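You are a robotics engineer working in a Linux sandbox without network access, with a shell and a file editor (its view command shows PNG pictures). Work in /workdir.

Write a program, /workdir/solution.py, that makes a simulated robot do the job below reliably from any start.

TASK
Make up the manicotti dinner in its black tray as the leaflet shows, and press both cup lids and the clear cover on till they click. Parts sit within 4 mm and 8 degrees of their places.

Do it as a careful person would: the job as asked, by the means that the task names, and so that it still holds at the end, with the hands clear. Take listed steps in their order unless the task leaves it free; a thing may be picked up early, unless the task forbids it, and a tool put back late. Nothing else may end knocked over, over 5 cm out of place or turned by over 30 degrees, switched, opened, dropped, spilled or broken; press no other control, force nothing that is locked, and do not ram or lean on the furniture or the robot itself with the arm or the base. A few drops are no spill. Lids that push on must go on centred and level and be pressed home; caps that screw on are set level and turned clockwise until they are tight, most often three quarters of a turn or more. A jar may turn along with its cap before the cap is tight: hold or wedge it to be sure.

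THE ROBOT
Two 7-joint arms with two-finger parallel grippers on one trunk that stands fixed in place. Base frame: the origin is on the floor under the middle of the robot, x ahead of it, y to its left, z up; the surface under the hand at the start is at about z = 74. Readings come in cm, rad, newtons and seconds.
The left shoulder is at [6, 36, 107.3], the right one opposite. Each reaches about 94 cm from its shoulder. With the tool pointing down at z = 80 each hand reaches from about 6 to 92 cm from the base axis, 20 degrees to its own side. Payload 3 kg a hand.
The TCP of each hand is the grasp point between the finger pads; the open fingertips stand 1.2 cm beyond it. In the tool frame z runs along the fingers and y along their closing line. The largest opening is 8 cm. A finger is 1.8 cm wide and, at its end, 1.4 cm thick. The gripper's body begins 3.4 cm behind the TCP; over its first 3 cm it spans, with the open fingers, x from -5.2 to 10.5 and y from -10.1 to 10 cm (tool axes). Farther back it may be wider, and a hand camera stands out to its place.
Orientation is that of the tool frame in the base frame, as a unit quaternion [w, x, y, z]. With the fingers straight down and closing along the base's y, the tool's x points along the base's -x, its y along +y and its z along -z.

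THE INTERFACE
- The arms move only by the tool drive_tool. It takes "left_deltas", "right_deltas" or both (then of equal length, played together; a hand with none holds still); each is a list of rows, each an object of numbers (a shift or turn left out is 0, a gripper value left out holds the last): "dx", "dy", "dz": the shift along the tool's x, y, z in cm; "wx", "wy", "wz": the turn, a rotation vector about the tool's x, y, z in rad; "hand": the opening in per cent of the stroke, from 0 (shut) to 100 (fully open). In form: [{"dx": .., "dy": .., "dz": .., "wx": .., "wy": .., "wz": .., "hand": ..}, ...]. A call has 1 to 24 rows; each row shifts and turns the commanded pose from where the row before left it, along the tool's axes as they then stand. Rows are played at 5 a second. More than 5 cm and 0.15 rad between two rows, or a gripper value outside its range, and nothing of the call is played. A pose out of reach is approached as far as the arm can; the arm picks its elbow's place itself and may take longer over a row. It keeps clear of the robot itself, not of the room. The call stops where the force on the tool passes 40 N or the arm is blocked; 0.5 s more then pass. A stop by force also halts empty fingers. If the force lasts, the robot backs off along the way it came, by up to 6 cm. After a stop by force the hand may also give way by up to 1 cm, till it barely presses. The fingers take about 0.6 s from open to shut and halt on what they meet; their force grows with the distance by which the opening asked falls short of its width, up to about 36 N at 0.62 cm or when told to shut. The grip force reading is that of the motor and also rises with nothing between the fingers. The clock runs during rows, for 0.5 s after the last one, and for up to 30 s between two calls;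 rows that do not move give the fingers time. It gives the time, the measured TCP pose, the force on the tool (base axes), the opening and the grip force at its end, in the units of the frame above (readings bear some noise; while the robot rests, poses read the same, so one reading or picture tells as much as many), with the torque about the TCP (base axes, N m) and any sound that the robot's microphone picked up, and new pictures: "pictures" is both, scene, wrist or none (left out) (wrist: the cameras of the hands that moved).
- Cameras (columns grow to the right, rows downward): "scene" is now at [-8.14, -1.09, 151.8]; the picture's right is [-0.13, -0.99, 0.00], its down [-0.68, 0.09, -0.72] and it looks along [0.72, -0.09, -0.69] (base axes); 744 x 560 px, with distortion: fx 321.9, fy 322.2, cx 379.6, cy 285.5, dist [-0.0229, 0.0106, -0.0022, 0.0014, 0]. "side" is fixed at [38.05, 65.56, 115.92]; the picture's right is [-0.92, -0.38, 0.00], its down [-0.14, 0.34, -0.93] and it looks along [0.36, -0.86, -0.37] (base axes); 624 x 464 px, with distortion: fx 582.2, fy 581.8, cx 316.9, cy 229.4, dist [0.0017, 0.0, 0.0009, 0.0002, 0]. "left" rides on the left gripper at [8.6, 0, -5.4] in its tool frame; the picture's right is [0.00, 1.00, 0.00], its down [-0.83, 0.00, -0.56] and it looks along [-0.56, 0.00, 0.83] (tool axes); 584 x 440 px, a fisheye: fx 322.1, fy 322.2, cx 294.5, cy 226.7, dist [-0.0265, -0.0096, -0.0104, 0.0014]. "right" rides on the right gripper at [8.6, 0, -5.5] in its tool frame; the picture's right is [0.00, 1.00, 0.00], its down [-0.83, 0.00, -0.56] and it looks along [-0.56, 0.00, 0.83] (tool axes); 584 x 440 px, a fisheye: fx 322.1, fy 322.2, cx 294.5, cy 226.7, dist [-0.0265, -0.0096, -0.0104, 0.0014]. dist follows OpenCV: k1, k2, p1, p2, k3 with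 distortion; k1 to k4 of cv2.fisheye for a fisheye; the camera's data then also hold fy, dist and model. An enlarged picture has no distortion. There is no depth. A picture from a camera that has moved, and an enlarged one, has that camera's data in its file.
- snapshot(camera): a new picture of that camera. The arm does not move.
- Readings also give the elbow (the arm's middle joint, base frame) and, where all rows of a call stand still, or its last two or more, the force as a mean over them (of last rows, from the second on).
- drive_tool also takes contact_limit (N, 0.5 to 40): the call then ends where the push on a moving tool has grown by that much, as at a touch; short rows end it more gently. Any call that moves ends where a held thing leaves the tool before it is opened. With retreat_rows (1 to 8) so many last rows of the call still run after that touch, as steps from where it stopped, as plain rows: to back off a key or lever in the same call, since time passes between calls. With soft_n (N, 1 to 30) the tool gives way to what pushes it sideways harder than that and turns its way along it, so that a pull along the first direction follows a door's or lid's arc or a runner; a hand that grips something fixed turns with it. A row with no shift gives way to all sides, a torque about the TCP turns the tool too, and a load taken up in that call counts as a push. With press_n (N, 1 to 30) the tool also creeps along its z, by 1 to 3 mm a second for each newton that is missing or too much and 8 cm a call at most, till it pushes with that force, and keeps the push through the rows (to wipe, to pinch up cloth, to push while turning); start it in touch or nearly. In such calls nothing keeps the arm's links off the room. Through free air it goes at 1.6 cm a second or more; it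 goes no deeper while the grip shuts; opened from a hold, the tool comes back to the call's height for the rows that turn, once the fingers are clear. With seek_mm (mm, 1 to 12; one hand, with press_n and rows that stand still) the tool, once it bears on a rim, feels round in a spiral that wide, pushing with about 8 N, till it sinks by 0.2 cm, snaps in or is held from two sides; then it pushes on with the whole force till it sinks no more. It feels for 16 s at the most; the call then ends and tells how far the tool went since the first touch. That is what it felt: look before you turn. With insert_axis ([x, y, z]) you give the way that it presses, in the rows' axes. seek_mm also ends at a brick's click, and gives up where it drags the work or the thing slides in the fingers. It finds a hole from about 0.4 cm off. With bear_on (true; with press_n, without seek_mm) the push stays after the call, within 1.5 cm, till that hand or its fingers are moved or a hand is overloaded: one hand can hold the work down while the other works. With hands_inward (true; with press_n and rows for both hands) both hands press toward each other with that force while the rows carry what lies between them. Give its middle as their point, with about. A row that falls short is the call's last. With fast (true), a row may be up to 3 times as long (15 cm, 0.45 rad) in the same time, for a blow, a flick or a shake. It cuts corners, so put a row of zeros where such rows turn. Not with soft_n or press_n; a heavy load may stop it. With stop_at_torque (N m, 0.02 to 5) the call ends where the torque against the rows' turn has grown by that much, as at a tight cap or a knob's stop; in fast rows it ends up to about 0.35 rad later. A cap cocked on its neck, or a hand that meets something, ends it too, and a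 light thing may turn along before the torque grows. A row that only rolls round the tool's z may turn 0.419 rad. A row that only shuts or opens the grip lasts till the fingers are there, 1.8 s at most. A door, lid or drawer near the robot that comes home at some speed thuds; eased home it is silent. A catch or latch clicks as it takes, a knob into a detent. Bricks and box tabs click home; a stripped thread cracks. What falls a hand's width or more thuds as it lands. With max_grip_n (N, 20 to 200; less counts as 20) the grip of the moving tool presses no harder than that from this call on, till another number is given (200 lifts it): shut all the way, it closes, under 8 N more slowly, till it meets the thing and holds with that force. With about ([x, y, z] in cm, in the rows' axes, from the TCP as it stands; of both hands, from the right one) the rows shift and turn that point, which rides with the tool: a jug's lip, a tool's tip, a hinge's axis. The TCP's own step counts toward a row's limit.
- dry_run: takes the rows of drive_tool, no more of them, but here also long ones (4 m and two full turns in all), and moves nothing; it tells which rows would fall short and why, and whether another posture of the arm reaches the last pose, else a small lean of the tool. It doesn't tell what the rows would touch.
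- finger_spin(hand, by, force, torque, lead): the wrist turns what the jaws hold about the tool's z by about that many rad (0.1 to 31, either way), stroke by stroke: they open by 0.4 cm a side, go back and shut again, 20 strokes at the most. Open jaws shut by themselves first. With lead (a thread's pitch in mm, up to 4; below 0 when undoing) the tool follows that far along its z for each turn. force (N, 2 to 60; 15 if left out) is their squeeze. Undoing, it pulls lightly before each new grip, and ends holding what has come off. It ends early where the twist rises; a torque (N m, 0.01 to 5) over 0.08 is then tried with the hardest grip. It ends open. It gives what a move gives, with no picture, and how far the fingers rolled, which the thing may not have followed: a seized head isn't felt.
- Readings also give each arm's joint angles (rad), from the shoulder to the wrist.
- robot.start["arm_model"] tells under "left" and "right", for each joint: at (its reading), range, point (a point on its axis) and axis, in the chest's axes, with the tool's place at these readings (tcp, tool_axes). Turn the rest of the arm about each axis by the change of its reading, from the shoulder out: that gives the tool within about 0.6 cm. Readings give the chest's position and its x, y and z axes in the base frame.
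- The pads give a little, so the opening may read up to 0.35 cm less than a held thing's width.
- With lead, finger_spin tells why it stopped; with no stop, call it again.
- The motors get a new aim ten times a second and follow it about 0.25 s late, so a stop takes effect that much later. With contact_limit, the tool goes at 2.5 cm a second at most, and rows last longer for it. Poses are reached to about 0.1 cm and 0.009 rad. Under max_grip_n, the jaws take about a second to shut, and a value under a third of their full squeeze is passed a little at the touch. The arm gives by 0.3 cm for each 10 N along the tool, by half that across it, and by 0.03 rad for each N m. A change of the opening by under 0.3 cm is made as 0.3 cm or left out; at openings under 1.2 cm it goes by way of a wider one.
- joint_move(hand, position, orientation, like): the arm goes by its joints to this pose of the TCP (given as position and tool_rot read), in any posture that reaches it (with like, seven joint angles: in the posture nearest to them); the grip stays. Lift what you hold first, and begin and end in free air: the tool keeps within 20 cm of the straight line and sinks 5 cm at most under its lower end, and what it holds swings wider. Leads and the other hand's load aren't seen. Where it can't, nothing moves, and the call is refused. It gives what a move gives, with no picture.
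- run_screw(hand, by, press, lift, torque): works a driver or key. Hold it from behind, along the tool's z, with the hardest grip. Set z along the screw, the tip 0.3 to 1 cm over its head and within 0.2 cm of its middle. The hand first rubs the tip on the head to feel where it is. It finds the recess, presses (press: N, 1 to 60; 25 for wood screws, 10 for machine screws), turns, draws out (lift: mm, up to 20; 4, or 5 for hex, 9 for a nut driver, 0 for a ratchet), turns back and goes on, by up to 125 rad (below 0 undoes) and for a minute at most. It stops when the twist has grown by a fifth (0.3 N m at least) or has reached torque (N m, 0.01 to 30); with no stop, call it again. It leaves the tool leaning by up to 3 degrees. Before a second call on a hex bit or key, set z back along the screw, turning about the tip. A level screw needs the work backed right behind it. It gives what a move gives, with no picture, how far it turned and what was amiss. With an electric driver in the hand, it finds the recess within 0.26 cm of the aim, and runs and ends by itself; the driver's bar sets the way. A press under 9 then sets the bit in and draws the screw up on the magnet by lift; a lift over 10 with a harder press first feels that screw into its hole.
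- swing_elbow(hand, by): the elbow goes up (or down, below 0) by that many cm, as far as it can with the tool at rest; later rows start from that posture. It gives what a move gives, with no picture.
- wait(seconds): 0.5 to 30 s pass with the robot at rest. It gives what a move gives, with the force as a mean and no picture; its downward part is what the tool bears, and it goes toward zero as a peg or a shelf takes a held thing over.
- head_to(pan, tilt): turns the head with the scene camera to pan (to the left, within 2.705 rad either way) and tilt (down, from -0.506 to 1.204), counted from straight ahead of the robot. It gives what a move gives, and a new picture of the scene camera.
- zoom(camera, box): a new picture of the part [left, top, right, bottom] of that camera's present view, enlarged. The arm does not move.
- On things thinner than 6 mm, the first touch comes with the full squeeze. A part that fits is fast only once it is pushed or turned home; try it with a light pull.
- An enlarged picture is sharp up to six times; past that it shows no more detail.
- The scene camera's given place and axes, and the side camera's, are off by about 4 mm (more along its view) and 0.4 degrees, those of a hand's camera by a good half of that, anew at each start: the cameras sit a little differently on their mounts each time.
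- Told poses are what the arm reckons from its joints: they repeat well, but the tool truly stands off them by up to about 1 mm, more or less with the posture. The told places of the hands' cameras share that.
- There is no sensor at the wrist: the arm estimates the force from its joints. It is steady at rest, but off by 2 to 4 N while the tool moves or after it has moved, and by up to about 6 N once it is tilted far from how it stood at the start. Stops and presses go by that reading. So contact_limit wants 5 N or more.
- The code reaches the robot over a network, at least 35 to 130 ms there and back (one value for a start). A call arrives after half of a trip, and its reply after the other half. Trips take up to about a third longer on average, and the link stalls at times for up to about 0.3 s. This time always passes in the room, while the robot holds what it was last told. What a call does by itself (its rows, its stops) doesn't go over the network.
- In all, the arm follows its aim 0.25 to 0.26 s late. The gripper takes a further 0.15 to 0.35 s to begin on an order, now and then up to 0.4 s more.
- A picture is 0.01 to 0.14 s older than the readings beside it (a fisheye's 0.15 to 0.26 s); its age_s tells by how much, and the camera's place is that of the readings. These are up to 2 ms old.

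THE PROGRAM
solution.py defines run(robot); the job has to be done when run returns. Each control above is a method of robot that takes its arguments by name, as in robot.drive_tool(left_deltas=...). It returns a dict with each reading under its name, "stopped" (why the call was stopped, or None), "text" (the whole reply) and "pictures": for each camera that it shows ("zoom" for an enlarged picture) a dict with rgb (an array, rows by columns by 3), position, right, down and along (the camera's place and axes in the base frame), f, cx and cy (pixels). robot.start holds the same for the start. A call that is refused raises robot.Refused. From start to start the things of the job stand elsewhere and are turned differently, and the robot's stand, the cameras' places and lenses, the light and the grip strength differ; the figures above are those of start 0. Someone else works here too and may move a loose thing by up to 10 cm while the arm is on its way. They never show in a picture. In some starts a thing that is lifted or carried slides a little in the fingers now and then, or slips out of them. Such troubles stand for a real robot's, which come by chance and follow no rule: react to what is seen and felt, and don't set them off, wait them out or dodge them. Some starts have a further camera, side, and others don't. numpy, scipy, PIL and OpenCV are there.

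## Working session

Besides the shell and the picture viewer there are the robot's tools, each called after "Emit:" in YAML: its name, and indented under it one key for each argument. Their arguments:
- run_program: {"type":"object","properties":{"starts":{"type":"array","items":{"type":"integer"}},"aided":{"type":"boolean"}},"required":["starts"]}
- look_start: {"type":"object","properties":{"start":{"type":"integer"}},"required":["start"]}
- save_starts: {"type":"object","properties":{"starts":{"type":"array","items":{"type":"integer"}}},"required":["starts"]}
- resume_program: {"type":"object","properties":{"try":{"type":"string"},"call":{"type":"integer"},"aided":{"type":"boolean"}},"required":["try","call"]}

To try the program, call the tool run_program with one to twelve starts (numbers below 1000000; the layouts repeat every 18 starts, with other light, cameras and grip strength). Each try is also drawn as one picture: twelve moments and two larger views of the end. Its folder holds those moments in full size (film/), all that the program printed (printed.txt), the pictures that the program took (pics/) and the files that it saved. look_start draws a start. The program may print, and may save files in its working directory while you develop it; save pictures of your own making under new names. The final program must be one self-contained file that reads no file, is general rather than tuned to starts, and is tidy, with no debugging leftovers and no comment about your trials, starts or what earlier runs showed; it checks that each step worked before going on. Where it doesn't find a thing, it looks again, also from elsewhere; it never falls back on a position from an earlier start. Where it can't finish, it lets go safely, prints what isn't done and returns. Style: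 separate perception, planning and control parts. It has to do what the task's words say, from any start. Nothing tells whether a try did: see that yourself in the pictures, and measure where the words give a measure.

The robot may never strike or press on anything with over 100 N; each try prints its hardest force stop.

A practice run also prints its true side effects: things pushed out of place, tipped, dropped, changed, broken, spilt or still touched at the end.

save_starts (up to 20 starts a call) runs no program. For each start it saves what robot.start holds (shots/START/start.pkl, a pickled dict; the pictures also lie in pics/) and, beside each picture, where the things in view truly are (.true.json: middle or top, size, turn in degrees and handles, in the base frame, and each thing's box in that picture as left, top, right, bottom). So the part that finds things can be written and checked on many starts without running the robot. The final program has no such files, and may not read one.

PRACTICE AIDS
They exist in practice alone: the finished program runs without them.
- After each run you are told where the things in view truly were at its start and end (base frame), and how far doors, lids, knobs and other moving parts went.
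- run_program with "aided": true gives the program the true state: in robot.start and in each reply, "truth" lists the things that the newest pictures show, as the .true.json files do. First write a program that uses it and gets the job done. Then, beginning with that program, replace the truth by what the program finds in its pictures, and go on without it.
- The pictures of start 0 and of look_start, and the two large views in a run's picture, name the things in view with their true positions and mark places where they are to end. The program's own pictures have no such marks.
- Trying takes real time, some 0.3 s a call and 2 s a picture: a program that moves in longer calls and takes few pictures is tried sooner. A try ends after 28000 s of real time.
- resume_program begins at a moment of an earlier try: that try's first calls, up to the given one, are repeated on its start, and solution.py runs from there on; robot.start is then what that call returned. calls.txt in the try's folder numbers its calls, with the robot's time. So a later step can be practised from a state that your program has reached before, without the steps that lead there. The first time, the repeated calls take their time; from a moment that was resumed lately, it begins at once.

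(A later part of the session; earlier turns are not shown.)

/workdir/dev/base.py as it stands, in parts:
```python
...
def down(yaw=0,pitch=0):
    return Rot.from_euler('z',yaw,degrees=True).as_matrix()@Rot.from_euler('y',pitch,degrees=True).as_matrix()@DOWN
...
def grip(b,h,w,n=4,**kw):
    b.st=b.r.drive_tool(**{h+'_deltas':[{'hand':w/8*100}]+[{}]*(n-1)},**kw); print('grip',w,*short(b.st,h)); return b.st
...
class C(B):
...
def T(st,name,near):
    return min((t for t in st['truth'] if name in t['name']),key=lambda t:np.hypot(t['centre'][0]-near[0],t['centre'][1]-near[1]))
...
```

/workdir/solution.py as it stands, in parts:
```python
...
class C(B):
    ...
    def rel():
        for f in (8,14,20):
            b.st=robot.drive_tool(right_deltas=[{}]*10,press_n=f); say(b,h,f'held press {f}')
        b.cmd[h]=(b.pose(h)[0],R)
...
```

Emit:
run_program:
  starts: [0]
  aided: true

```text
start 0: the program ran to its end; ended at 184 s after 121 calls; force stops 0; side effects: none; picture: runs/005_start0/film.png
truly, at the start (base frame, cm): frozen cheese manicotti middle [80.3, 22.9, 76.6], turned -89.0 degrees; frozen spinach manicotti middle [79.9, 12.5, 76.6], turned -96.0 degrees; frozen cheese manicotti middle [80.1, 17.7, 76.6], turned -90.0 degrees; frozen spinach manicotti middle [79.7, 7.3, 76.6], turned -94.0 degrees; frozen meatball middle [69.0, 22.3, 76.9], turned -92.0 degrees; frozen meatball middle [69.3, 15.5, 76.9], turned -42.0 degrees; frozen meatball middle [68.5, 8.7, 76.9], turned 8.0 degrees; marinara portion cup middle [60.6, 20.6, 77.0], turned -92.0 degrees; pesto portion cup middle [60.2, 11.0, 77.0], turned -92.0 degrees; portion cup lid middle [62.2, -15.4, 74.5], turned -86.0 degrees; portion cup lid middle [63.3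, -24.5, 74.5], turned -93.0 degrees; dome cover middle [71.5, -44.1, 76.6], turned 6.0 degrees; prep board middle [72.2, 15.4, 74.6], turned -92.0 degrees; dinner tray middle [77.6, -14.0, 75.3], turned -90.0 degrees
truly, at the end (base frame, cm): frozen cheese manicotti middle [80.3, 22.9, 76.6], turned -89.0 degrees; frozen spinach manicotti middle [79.9, 12.5, 76.6], turned -96.0 degrees; frozen cheese manicotti middle [80.1, 17.7, 76.6], turned -90.0 degrees; frozen spinach manicotti middle [79.7, 7.3, 76.6], turned -94.0 degrees; frozen meatball middle [69.0, 22.3, 76.9], turned -92.0 degrees; frozen meatball middle [69.3, 15.5, 76.9], turned -42.0 degrees; frozen meatball middle [72.2, -16.7, 76.2], turned 14.0 degrees; marinara portion cup middle [81.7, -23.5, 76.2], turned -97.0 degrees; pesto portion cup middle [73.5, -23.5, 76.2], turned -95.0 degrees; portion cup lid middle [73.5, -23.5, 77.9], turned -88.0 degrees; portion cup lid middle [81.7, -23.5, 77.9], turned -94.0 degrees; dome cover middle [77.6, -14.0, 78.6], turned -90.0 degrees; dinner tray middle [77.6, -14.0, 75.3], turned -90.0 degrees; manicotti dinner leaflet middle [109.5, -13.9, 87.3], turned -97.0 degrees; prep board middle [72.2, 15.4, 74.6], turned -92.0 degrees
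[]
press 28 [81.47, -23.45, 79.57] [0.001, 0.002, 1.0, 0.001] [-12.7, -1.2, 27.9] 0.03 0.2 []
grip 8 [81.66, -23.52, 80.67] [0.0, 0.001, 1.0, 0.001] [0.8, -1.4, 0.4] 8.01 0.0 None {}
     f5 portion cup lid [81.9, -23.4, 77.9] -93.0 0 [77.4, 78.4]
     g0 dome cover [71.5, -44.1, 76.6] 6.0 0 [74.0, 79.3]
go right [ 71.5  -44.1   79.15] -> [-0.01  0.03 -0.51] [0.6, 1.6, -0.6] 4.71 stopped in row 14 (right hand): the force on the tool change []
grip 0 [71.44, -44.12, 78.9] [0.001, -0.051, 0.999, -0.001] [-1.5, 1.1, 7.1] 1.77 21.9 None {}
     g1 dome cover [71.6, -44.1, 76.6] 6.0 0 [74.0, 79.3]
     g2 dome cover [71.6, -44.1, 82.8] 6.0 0 [80.1, 85.5]
     g3 dome cover [77.5, -14.2, 82.8] -90.0 1 [80.0, 85.6]
time_s: 164.9
left_position: [50.08, 49.95, 100.07]
left_tool_rot: [0.0, 0.0, 1.0, 0.0]
left_wrist_force: [-1.0, 0.6, 0.7]
left_ft_torque: [-0.12, 0.01, -0.06]
left_grip_width: 8.01
left_grasp_force: 0.0
left_joint angles: [-0.01, -0.168, -0.295, 2.45, -0.065, 0.853, -0.258]
left_elbow: [8.52, 38.41, 139.8]
right_position: [77.51, -14.1, 85.08]
right_tool_rot: [0.001, 0.707, 0.708, 0.004]
right_wrist_force: [1.0, 0.3, -1.4]
right_ft_torque: [-0.09, 0.15, 0.0]
right_grip_width: 1.77
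right_grasp_force: 21.5
right_joint angles: [0.45, 0.897, -0.216, 1.295, 0.206, 0.963, 1.766]
right_elbow: [33.5, -24.62, 120.71]
right joints allow a turn about the tool's z of: [0.349, -5.934]
chest position: [0.01, -0.02, 107.3]
chest axes: [[1.0, 0.0001, -0.0001], [-0.0001, 1.0, 0.0002], [0.0001, -0.0002, 1.0]]
head pan, tilt: [-0.131, 0.763]
go right [ 77.6 -14.   82.4] -> [-0.07 -0.05 -0.17] [1.4, 0.5, -0.5] 1.77  []
     g4 dome cover [77.5, -14.2, 80.0] -90.0 0 [77.2, 82.8]
go right [ 77.6 -14.   80.7] -> [-0.06 -0.01  0.22] [-0.5, -0.1, 0.8] 1.77 stopped in row 9 (right hand): the force on the tool changed []
     g5 dome cover [77.5, -14.1, 78.7] -90.0 0 [76.0, 81.3]
held press 8 [77.59, -14.0, 80.91] [0.001, 0.706, 0.708, -0.001] [-2.6, 0.4, 6.9] 1.77 21.8 []
held press 14 [77.65, -13.96, 80.91] [0.001, 0.706, 0.708, 0.0] [-3.6, -0.5, 15.0] 1.77 21.6 []
held press 20 [77.69, -13.94, 80.9] [0.002, 0.706, 0.708, 0.001] [-5.2, -1.2, 19.7] 1.74 21.2 []
held press 28 [77.72, -13.93, 80.8] [0.002, 0.707, 0.707, 0.001] [-6.9, -3.1, 28.2] 1.77 21.1 ['heard: snap']
     g6 dome cover [77.7, -14.1, 78.6] -90.0 0 [75.9, 81.2]
grip 4 [77.72, -13.92, 80.83] [0.001, 0.707, 0.707, 0.0] [0.5, -0.6, 1.3] 3.95 0.0 None {}
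     g7 dome cover [77.6, -14.0, 78.6] -90.0 0 [75.9, 81.2]
```

```bash
cd /workdir; cat runs/005_start0/printed.txt | grep -v -E "^(left_|chest|head pan)" | cut -c1-250 | head -95
```

```text
     b0 frozen meatball [68.5, 8.7, 76.9] 8.0 0 [75.2, 78.6]
go right [68.5  8.7 77.1] -> [-0.04 -0.08 -0.07] [1.7, 1.6, 0.4] 5.3  []
grip 0 [68.46, 8.63, 77.05] [0.0, 0.0, 1.0, 0.0] [1.8, 1.5, 0.5] 3.59 17.8 None {}
     b1 frozen meatball [68.5, 8.7, 76.9] 8.0 0 [75.2, 78.6]
go right [ 72.2  -16.75  77.9 ] -> [-0.05 -0.05  0.04] [0.4, -0.1, -0.1] 3.59  []
     b2 frozen meatball [72.2, -16.8, 77.7] 8.0 0 [76.0, 79.4]
go right [ 72.2  -16.75  76.1 ] -> [ 0.01 -0.05  0.31] [1.1, 0.8, 0.3] 3.59 stopped in row 9 (right hand): the force on the tool changed []
     b3 frozen meatball [72.2, -16.8, 76.3] 8.0 0 [74.5, 78.0]
grip 4.2 [72.21, -16.8, 76.41] [0.0, 0.0, 1.0, 0.0] [1.1, 0.7, 0.1] 4.19 0.2 None {}
     b4 frozen meatball [72.3, -16.7, 76.1] 10.0 1 [74.4, 77.9]
     c0 pesto portion cup [60.2, 11.0, 77.0] -92.0 0 [75.2, 78.8]
go right [60.2 11.  78.8] -> [-0.01 -0.09 -0.03] [0.5, 0.4, -0.8] 6.79  []
grip 0 [60.19, 10.91, 78.81] [0.0, 0.0, 1.0, 0.0] [0.5, 0.4, -0.7] 4.89 18.9 None {}
     c1 pesto portion cup [60.2, 11.0, 77.0] -92.0 0 [75.2, 78.8]
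go right [ 73.5  -23.45  79.4 ] -> [-0.06 -0.11 -0.02] [0.4, -0.5, -1.5] 4.89  []
     c2 pesto portion cup [73.5, -23.5, 77.6] -92.0 0 [75.8, 79.4]
go right [ 73.5  -23.45  77.7 ] -> [-0.07 -0.07  0.31] [0.0, 0.9, 0.2] 4.89 stopped in row 9 (right hand): the force on the tool changed []
     c3 pesto portion cup [73.5, -23.5, 76.2] -92.0 0 [74.4, 78.0]
grip 5.7 [73.43, -23.52, 78.01] [0.0, 0.0, 1.0, 0.0] [0.2, 0.8, 0.0] 5.67 0.0 None {}
     c4 pesto portion cup [73.5, -23.5, 76.2] -92.0 0 [74.4, 78.0]
     d0 marinara portion cup [60.6, 20.6, 77.0] -92.0 0 [75.2, 78.8]
go right [60.6 20.6 78.8] -> [-0.17 -0.13 -0.02] [0.9, 0.5, -0.9] 6.79  []
grip 0 [60.44, 20.46, 78.8] [0.001, 0.0, 1.0, 0.001] [1.1, 0.7, -1.0] 4.89 19.2 None {}
     d1 marinara portion cup [60.6, 20.5, 77.0] -92.0 0 [75.2, 78.8]
go right [ 81.7  -23.45  79.4 ] -> [-0.2  -0.1  -0.03] [1.0, 0.3, -1.6] 4.86  []
     d2 marinara portion cup [81.7, -23.5, 77.5] -96.0 0 [75.7, 79.3]
go right [ 81.7  -23.45  77.7 ] -> [-0.1  -0.08  0.34] [0.0, 1.1, -0.1] 4.86 stopped in row 9 (right hand): the force on the tool changed []
     d3 marinara portion cup [81.8, -23.5, 76.2] -96.0 0 [74.4, 78.0]
grip 5.7 [81.53, -23.52, 78.02] [0.001, 0.0, 1.0, 0.0] [-0.2, 1.5, -1.4] 5.67 0.2 None {}
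     d4 marinara portion cup [81.8, -23.5, 76.2] -96.0 0 [74.4, 78.0]
     e0 portion cup lid [62.2, -15.4, 74.5] -86.0 0 [74.0, 75.0]
go right [ 62.2  -15.4   75.32] -> [-0.2  -0.06  0.02] [0.7, -0.3, -1.1] 7.36  []
grip 0 [62.0, -15.47, 75.35] [0.001, 0.0, 1.0, 0.0] [0.8, -0.4, -1.2] 5.72 20.9 None {}
     e1 portion cup lid [62.2, -15.4, 74.5] -86.0 0 [74.0, 75.0]
go right [ 73.5  -23.45  79.85] -> [-0.15 -0.04 -0.03] [1.5, -0.1, 0.5] 5.72  []
     e2 portion cup lid [73.6, -23.4, 79.0] -86.0 0 [78.5, 79.5]
go right [ 73.5  -23.45  78.15] -> [-0.14 -0.07  0.73] [-0.4, -0.5, -0.5] 5.72 stopped in row 7 (right hand): the force on the tool changed []
     e3 portion cup lid [73.6, -23.5, 78.0] -86.0 0 [77.5, 78.5]
grip 6.3 [73.36, -23.52, 78.88] [0.001, 0.0, 1.0, 0.0] [-0.4, -0.4, -0.5] 6.32 0.0 None {}
     e4 portion cup lid [73.6, -23.5, 78.0] -86.0 0 [77.5, 78.5]
grip 0 [73.33, -23.53, 81.68] [0.001, 0.0, 1.0, 0.0] [0.5, 1.5, -2.2] 0.0 28.2 None {}
go right [ 73.5  -23.45  79.2 ] -> [-0.12 -0.07  0.53] [1.0, -0.5, 0.7] 0.0 stopped in row 12 (right hand): the force on the tool change []
press 8 [73.43, -23.49, 79.73] [0.003, 0.0, 1.0, 0.0] [-0.5, -1.3, 8.8] 0.0 27.8 []
press 14 [73.5, -23.48, 79.69] [0.004, 0.0, 1.0, 0.001] [-1.7, -0.9, 14.1] 0.0 27.8 []
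press 20 [73.47, -23.48, 79.6] [0.003, 0.0, 1.0, 0.001] [-4.9, 0.1, 19.6] 0.0 27.5 ['heard: snap']
press 28 [73.49, -23.46, 79.58] [0.004, 0.0, 1.0, 0.001] [-9.4, -0.8, 28.9] 0.0 28.0 []
grip 8 [73.3, -23.48, 80.62] [0.001, 0.0, 1.0, 0.001] [1.9, 1.2, 0.0] 8.01 0.0 None {}
     e5 portion cup lid [73.7, -23.4, 77.9] -86.0 0 [77.4, 78.4]
     f0 portion cup lid [63.3, -24.5, 74.5] -93.0 0 [74.0, 75.0]
go right [ 63.3  -24.5   75.32] -> [-0.11 -0.12 -0.11] [0.0, -0.1, 0.2] 7.41 stopped in row 5 (right hand): the force on the tool changed []
grip 0 [63.19, -24.62, 75.21] [0.001, 0.0, 1.0, 0.0] [0.0, 0.0, 0.1] 5.75 17.2 None {}
     f1 portion cup lid [63.3, -24.6, 74.5] -93.0 0 [74.0, 75.0]
go right [ 81.7  -23.45  79.85] -> [-0.19 -0.09 -0.01] [-0.3, 0.1, 0.6] 5.75  []
     f2 portion cup lid [81.6, -23.5, 79.1] -93.0 0 [78.6, 79.6]
go right [ 81.7  -23.45  78.15] -> [-0.05 -0.08  0.6 ] [2.0, -1.4, 0.8] 5.75 stopped in row 9 (right hand): the force on the tool changed []
     f3 portion cup lid [81.7, -23.5, 78.0] -93.0 0 [77.5, 78.5]
held press 8 [81.7, -23.51, 78.72] [0.003, 0.0, 1.0, 0.001] [1.2, -0.3, 7.5] 5.75 17.9 []
held press 14 [81.78, -23.48, 78.68] [0.005, 0.0, 1.0, 0.001] [0.1, -0.6, 14.4] 5.75 17.7 []
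held press 20 [81.81, -23.49, 78.59] [0.007, 0.001, 1.0, 0.001] [-2.0, -1.2, 20.8] 5.75 17.0 ['heard: snap']
grip 6.3 [81.8, -23.49, 78.63] [0.008, 0.001, 1.0, 0.001] [1.9, 0.7, -0.5] 6.24 0.1 None {}
     f4 portion cup lid [81.9, -23.4, 77.9] -93.0 0 [77.4, 78.4]
grip 0 [81.38, -23.55, 80.25] [0.001, 0.001, 1.0, 0.002] [1.1, 1.2, -0.1] 0.03 0.1 None {}
go right [ 81.7  -23.45  79.2 ] -> [-0.27 -0.07  0.45] [1.3, 1.1, 2.4] 0.03 stopped in row 6 (right hand): the force on the tool changed []
press 8 [81.44, -23.51, 79.64] [0.001, 0.001, 1.0, 0.001] [-1.8, 0.6, 7.5] 0.03 0.3 []
press 14 [81.45, -23.49, 79.62] [0.001, 0.001, 1.0, 0.001] [-5.0, 0.2, 14.0] 0.03 0.2 []
press 20 [81.46, -23.47, 79.61] [0.001, 0.002, 1.0, 0.001] [-8.4, -0.5, 19.6] 0.03 0.1 []
press 28 [81.47, -23.45, 79.57] [0.001, 0.002, 1.0, 0.001] [-12.7, -1.2, 27.9] 0.03 0.2 []
grip 8 [81.66, -23.52, 80.67] [0.0, 0.001, 1.0, 0.001] [0.8, -1.4, 0.4] 8.01 0.0 None {}
     f5 portion cup lid [81.9, -23.4, 77.9] -93.0 0 [77.4, 78.4]
     g0 dome cover [71.5, -44.1, 76.6] 6.0 0 [74.0, 79.3]
go right [ 71.5  -44.1   79.15] -> [-0.01  0.03 -0.51] [0.6, 1.6, -0.6] 4.71 stopped in row 14 (right hand): the force on the tool change []
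grip 0 [71.44, -44.12, 78.9] [0.001, -0.051, 0.999, -0.001] [-1.5, 1.1, 7.1] 1.77 21.9 None {}
     g1 dome cover [71.6, -44.1, 76.6] 6.0 0 [74.0, 79.3]
     g2 dome cover [71.6, -44.1, 82.8] 6.0 0 [80.1, 85.5]
     g3 dome cover [77.5, -14.2, 82.8] -90.0 1 [80.0, 85.6]
time_s: 164.9
right_position: [77.51, -14.1, 85.08]
right_tool_rot: [0.001, 0.707, 0.708, 0.004]
right_wrist_force: [1.0, 0.3, -1.4]
right_ft_torque: [-0.09, 0.15, 0.0]
right_grip_width: 1.77
right_grasp_force: 21.5
right_joint angles: [0.45, 0.897, -0.216, 1.295, 0.206, 0.963, 1.766]
right_elbow: [33.5, -24.62, 120.71]
right joints allow a turn about the tool's z of: [0.349, -5.934]
go right [ 77.6 -14.   82.4] -> [-0.07 -0.05 -0.17] [1.4, 0.5, -0.5] 1.77  []
     g4 dome cover [77.5, -14.2, 80.0] -90.0 0 [77.2, 82.8]
go right [ 77.6 -14.   80.7] -> [-0.06 -0.01  0.22] [-0.5, -0.1, 0.8] 1.77 stopped in row 9 (right hand): the force on the tool changed []
     g5 dome cover [77.5, -14.1, 78.7] -90.0 0 [76.0, 81.3]
held press 8 [77.59, -14.0, 80.91] [0.001, 0.706, 0.708, -0.001] [-2.6, 0.4, 6.9] 1.77 21.8 []
held press 14 [77.65, -13.96, 80.91] [0.001, 0.706, 0.708, 0.0] [-3.6, -0.5, 15.0] 1.77 21.6 []
held press 20 [77.69, -13.94, 80.9] [0.002, 0.706, 0.708, 0.001] [-5.2, -1.2, 19.7] 1.74 21.2 []
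held press 28 [77.72, -13.93, 80.8] [0.002, 0.707, 0.707, 0.001] [-6.9, -3.1, 28.2] 1.77 21.1 ['heard: snap']
     g6 dome cover [77.7, -14.1, 78.6] -90.0 0 [75.9, 81.2]
grip 4 [77.72, -13.92, 80.83] [0.001, 0.707, 0.707, 0.0] [0.5, -0.6, 1.3] 3.95 0.0 None {}
```

```bash
cd /workdir; cat dev/base.py > dev/aided.py; cat >> dev/aided.py <<'EOF'
UP=np.array([0,0,1.])
SH={'left':np.array([6,36,107.3]),'right':np.array([6,-36,107.3])}
def slack(h,p,R):
    v=p-20.7*R[:,2]-SH[h]; a=v@R[:,2]; r=np.linalg.norm(v-a*R[:,2]); return 71.94-np.hypot(a,r-8.8)
class D(C):
    def go(s,h,p,R=None,**kw):
        st=C.go(s,h,p,R,**kw)
        if not st['stopped']:
            m,Rm=s.pose(h); c,Rc=s.cmd[h]
            k=1 if np.linalg.norm(m-c)>0.3 else 0.3
            s.cmd[h]=(c+k*(m-c),Rc)
        return st
def run(robot):
    b=D(robot); world={}; log=[]
    PARK={'left':[45,52,100],'right':[45,-55,100]}
    def keep(tag,r,h=None,**extra):
        p=list(r['pictures'].values())[0]
        log.append(dict(tag=tag,hand=h,pic=p,truth=r.get('truth'),state={k:v for k,v in b.st.items() if k not in('pictures','truth')},**extra))
        return r
    def survey(tag):
        for h in PARK:
            if np.linalg.norm(b.cmd[h][0]-PARK[h])>1:
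                b.go(h,[*b.cmd[h][0][:2],max(90,b.cmd[h][0][2])]); b.go(h,PARK[h],down(),step=4.5,hand=100)
        return keep(tag,robot.snapshot(camera='scene'))
    def use(h):
        o='left' if h=='right' else 'right'
        if np.linalg.norm(b.cmd[o][0]-PARK[o])>1:
            b.go(o,[*b.cmd[o][0][:2],max(88,b.cmd[o][0][2])]); b.go(o,PARK[o],down(),step=4.5,hand=100)
    def upd(r):
        for name in {t['name'] for t in r['truth']}:
            seen=[t for t in r['truth'] if t['name']==name]; old=world.setdefault(name,[])
            if len(seen)>=len(old): world[name]=seen
            else:
                for t in seen:
                    j=min(range(len(old)),key=lambda j:np.linalg.norm(np.subtract(old[j]['centre'],t['centre']))); old[j]=t
    def look(h,tag,name,near,**extra):
        r=keep(tag,robot.snapshot(camera=h),h,name=name,**extra); upd(r)
        return min(world[name],key=lambda t:np.linalg.norm(np.subtract(t['centre'],near)))
    b.st=robot.head_to(pan=-0.12,tilt=0.76)
    r=survey('survey'); upd(r); p=r['pictures']['scene']
    for k,y in enumerate((17,-14,-45)):
        c=(np.array([75,y,75])-p['position']); u=p['f']*(c@p['right'])/(c@p['along'])+p['cx']; v=p['f']*(c@p['down'])/(c@p['along'])+p['cy']; w=p['f']*0.27
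        keep('survey_zoom',robot.zoom(camera='scene',box=[int(u-w),int(v-.75*w),int(u+w),int(v+.75*w)]))
    for h,views in (('left',[([72,0,88],0,0),([70,-2,86],-50,-15),([66,4,90],-30,15)]),('right',[([74,-14,88],0,0),([76,-10,86],-70,-15),([72,-20,88],40,15)])):
        use(h)
        for q,yaw,pitch in views: b.go(h,q,down(yaw,pitch)); keep('cal',robot.snapshot(camera=h),h)
    SPEC={'manicotti':(2.7,0.75,1.1),'meatball':(3.7,0.25,1.8),'cup':(5.2,1.8,1.6),'lid':(5.8,0.85,1.6),'cover':(1.8,2.6,2.5)}
    def spec(name): return SPEC[name.split()[-1]]
    def plan(t,goal,hands):
        c=np.array(t['centre']); w,dz,_=spec(t['name']); best=None; long='manicotti' in t['name']; cov='cover' in t['name']
        for h in hands:
            for s in ((0,1.6,3.2,3.6) if long else (0,2) if cov else (0,)):
                for pitch in (0,4,8,12,15):
                    y0=(t['yaw']+180)%180-90 if long else t['yaw'] if cov else 0; y1=-90 if cov else 0
                    def pose(c,y): return c+dz*UP-s*np.array([np.cos(np.radians(y)),np.sin(np.radians(y)),0]),down(y,-pitch)
                    A,Bp=pose(c,y0),pose(np.array(goal),y1); m=min(slack(h,*A),slack(h,*Bp))
                    cost=pitch*0.3+s*0.5+10*max(0,1.5-m)
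                    if m>0.3 and (best is None or cost<best[0]): best=(cost,h,A,Bp,m,s,pitch)
        return best
    def move(name,near,goal,relay,press=False):
        for attempt in range(6):
            t=min(world[name],key=lambda t:np.linalg.norm(np.subtract(t['centre'],near))); dst=goal
            if np.linalg.norm(np.subtract(t['centre'],goal))<0.35 and attempt: return
            pl=plan(t,goal,('right','left'))
            if pl is None or pl[0]>8:
                p2=plan(t,relay,('left',)) if relay is not None else None
                if p2: pl=p2; dst=relay
            if pl is None: print('NO PLAN',t); return
            h=pl[1]; use(h); w,dz,gap=spec(name); near=t['centre']
            p,R=pl[2]; b.go(h,[*b.cmd[h][0][:2],max(85,b.cmd[h][0][2])])
            b.go(h,p+[-2,4,8],R,hand=100); t1=look(h,'look1',name,near)
            b.go(h,p+4*UP,R); t=look(h,'look2',name,near)
            if np.linalg.norm(np.subtract(t['centre'],near))>0.4: print('!!! MOVED',name,near,t1['centre'],t['centre'],t['yaw'],b.st['time_s']); near=t['centre']; continue
            pl=plan(t,dst,(h,)); p,R=pl[2]; print(name,h,t['centre'],'tilt',t['tilt'],'->',dst,'slack %.1f s %.1f pitch %d'%pl[4:])
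            b.go(h,p+3*UP,R,hand=(w+gap)/8*100); b.go(h,p,R,step=0.5,contact_limit=5)
            b.st=robot.drive_tool(**{h+'_deltas':[{'hand':0},{},{}]},max_grip_n=22)
            t=look(h,'gripped',name,near); rel=lambda t:np.round(b.pose(h)[1].T@(t['centre']-b.pose(h)[0]),2); r0=rel(t); near=t['centre']
            w0=b.st[h+'_grip_width']
            if abs(w0-w)>0.5: print('!!! MISSED',name,w0,t['centre']); grip(b,h,w+gap); continue
            q,Q=pl[3]; z=max(p[2],q[2])+(3.6 if 'lid' not in name else 1.6); ok=True
            for k,(a,A,step) in enumerate((([*p[:2],z],R,1.2),([*q[:2],z],Q,2.5),(q+1.5*UP,Q,1))):
                b.go(h,a,A,step=step)
                if b.st['stopped'] or abs(b.st[h+'_grip_width']-w0)>0.5:
                    print('!!! LOST',name,'leg',k,b.st[h+'_position'],b.st[h+'_grip_width'],b.st['stopped']); b.st=robot.wait(seconds=2)
                    t=look(h,'lost',name,b.pose(h)[0]); print('   lies',t); near=t['centre']; ok=False; break
            if not ok:
                b.go(h,b.pose(h)[0]+5*UP,hand=100); look(h,'lost2',name,near); upd(survey('lost_scene')); continue
            t=look(h,'held',name,b.pose(h)[0]); r1=rel(t)
            if np.linalg.norm(r1-r0)>0.2 or t['tilt']>2: print('!!! SLID',name,r0,r1,t['yaw'],t['tilt'],w0,b.st[h+'_grip_width'])
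            q=np.array(dst)-Q@r1
            b.go(h,q+1.3*UP,Q); b.go(h,q-0.25*UP,Q,step=0.25,contact_limit=5)
            if press:
                for f in (15,22,30):
                    b.st=robot.drive_tool(**{h+'_deltas':[{}]*8},press_n=f)
                    if 'snap' in b.st['text']: print('   snap at',f); break
                else: print('!!! NO SNAP')
            b.st=robot.drive_tool(**{h+'_deltas':[{'hand':(w+0.45)/8*100},{}]})
            b.go(h,q+3*UP,Q,step=1); b.go(h,q+5*UP,Q,hand=100); t=look(h,'placed',name,dst); near=t['centre']
            e=np.subtract(t['centre'],dst); print('    off',np.round(e,2),t['yaw'],t['tilt'],'!!!' if np.linalg.norm(e)>0.35 else '')
    slot=lambda i:[80.2,-3.75-4.6*i,75.75]; ball=lambda i:[72.2,-4.55-6.1*i,76.12]
    def pick(name,k=0): return sorted((t['centre'] for t in world[name] if not(abs(t['centre'][1]+14)<13 and abs(t['centre'][0]-77.6)<8.5)),key=lambda c:c[1])[0]
    for i,n in ((3,'spinach'),(1,'spinach'),(2,'cheese'),(0,'cheese')):
        n=f'frozen {n} manicotti'; move(n,pick(n),slot(i),slot(0))
    for i in (2,1,0): move('frozen meatball',pick('frozen meatball'),ball(i),ball(0))
    spot=[*pick('pesto portion cup')]; spot=[spot[0]-1,spot[1]-1,77.0]
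    move('pesto portion cup',pick('pesto portion cup'),[73.5,-23.45,76.2],None)
    move('marinara portion cup',pick('marinara portion cup'),[81.7,-23.45,76.2],spot)
    for x in (81.7,73.5): move('portion cup lid',pick('portion cup lid'),[x,-23.45,77.95],None,True)
    upd(survey('before_cover'))
    move('dome cover',world['dome cover'][0]['centre'],[77.6,-14,78.65],None,True)
    survey('end')
    pickle.dump(log,open('log.pkl','wb'))
EOF
cp dev/aided.py solution.py
```

```text
(no output)
```

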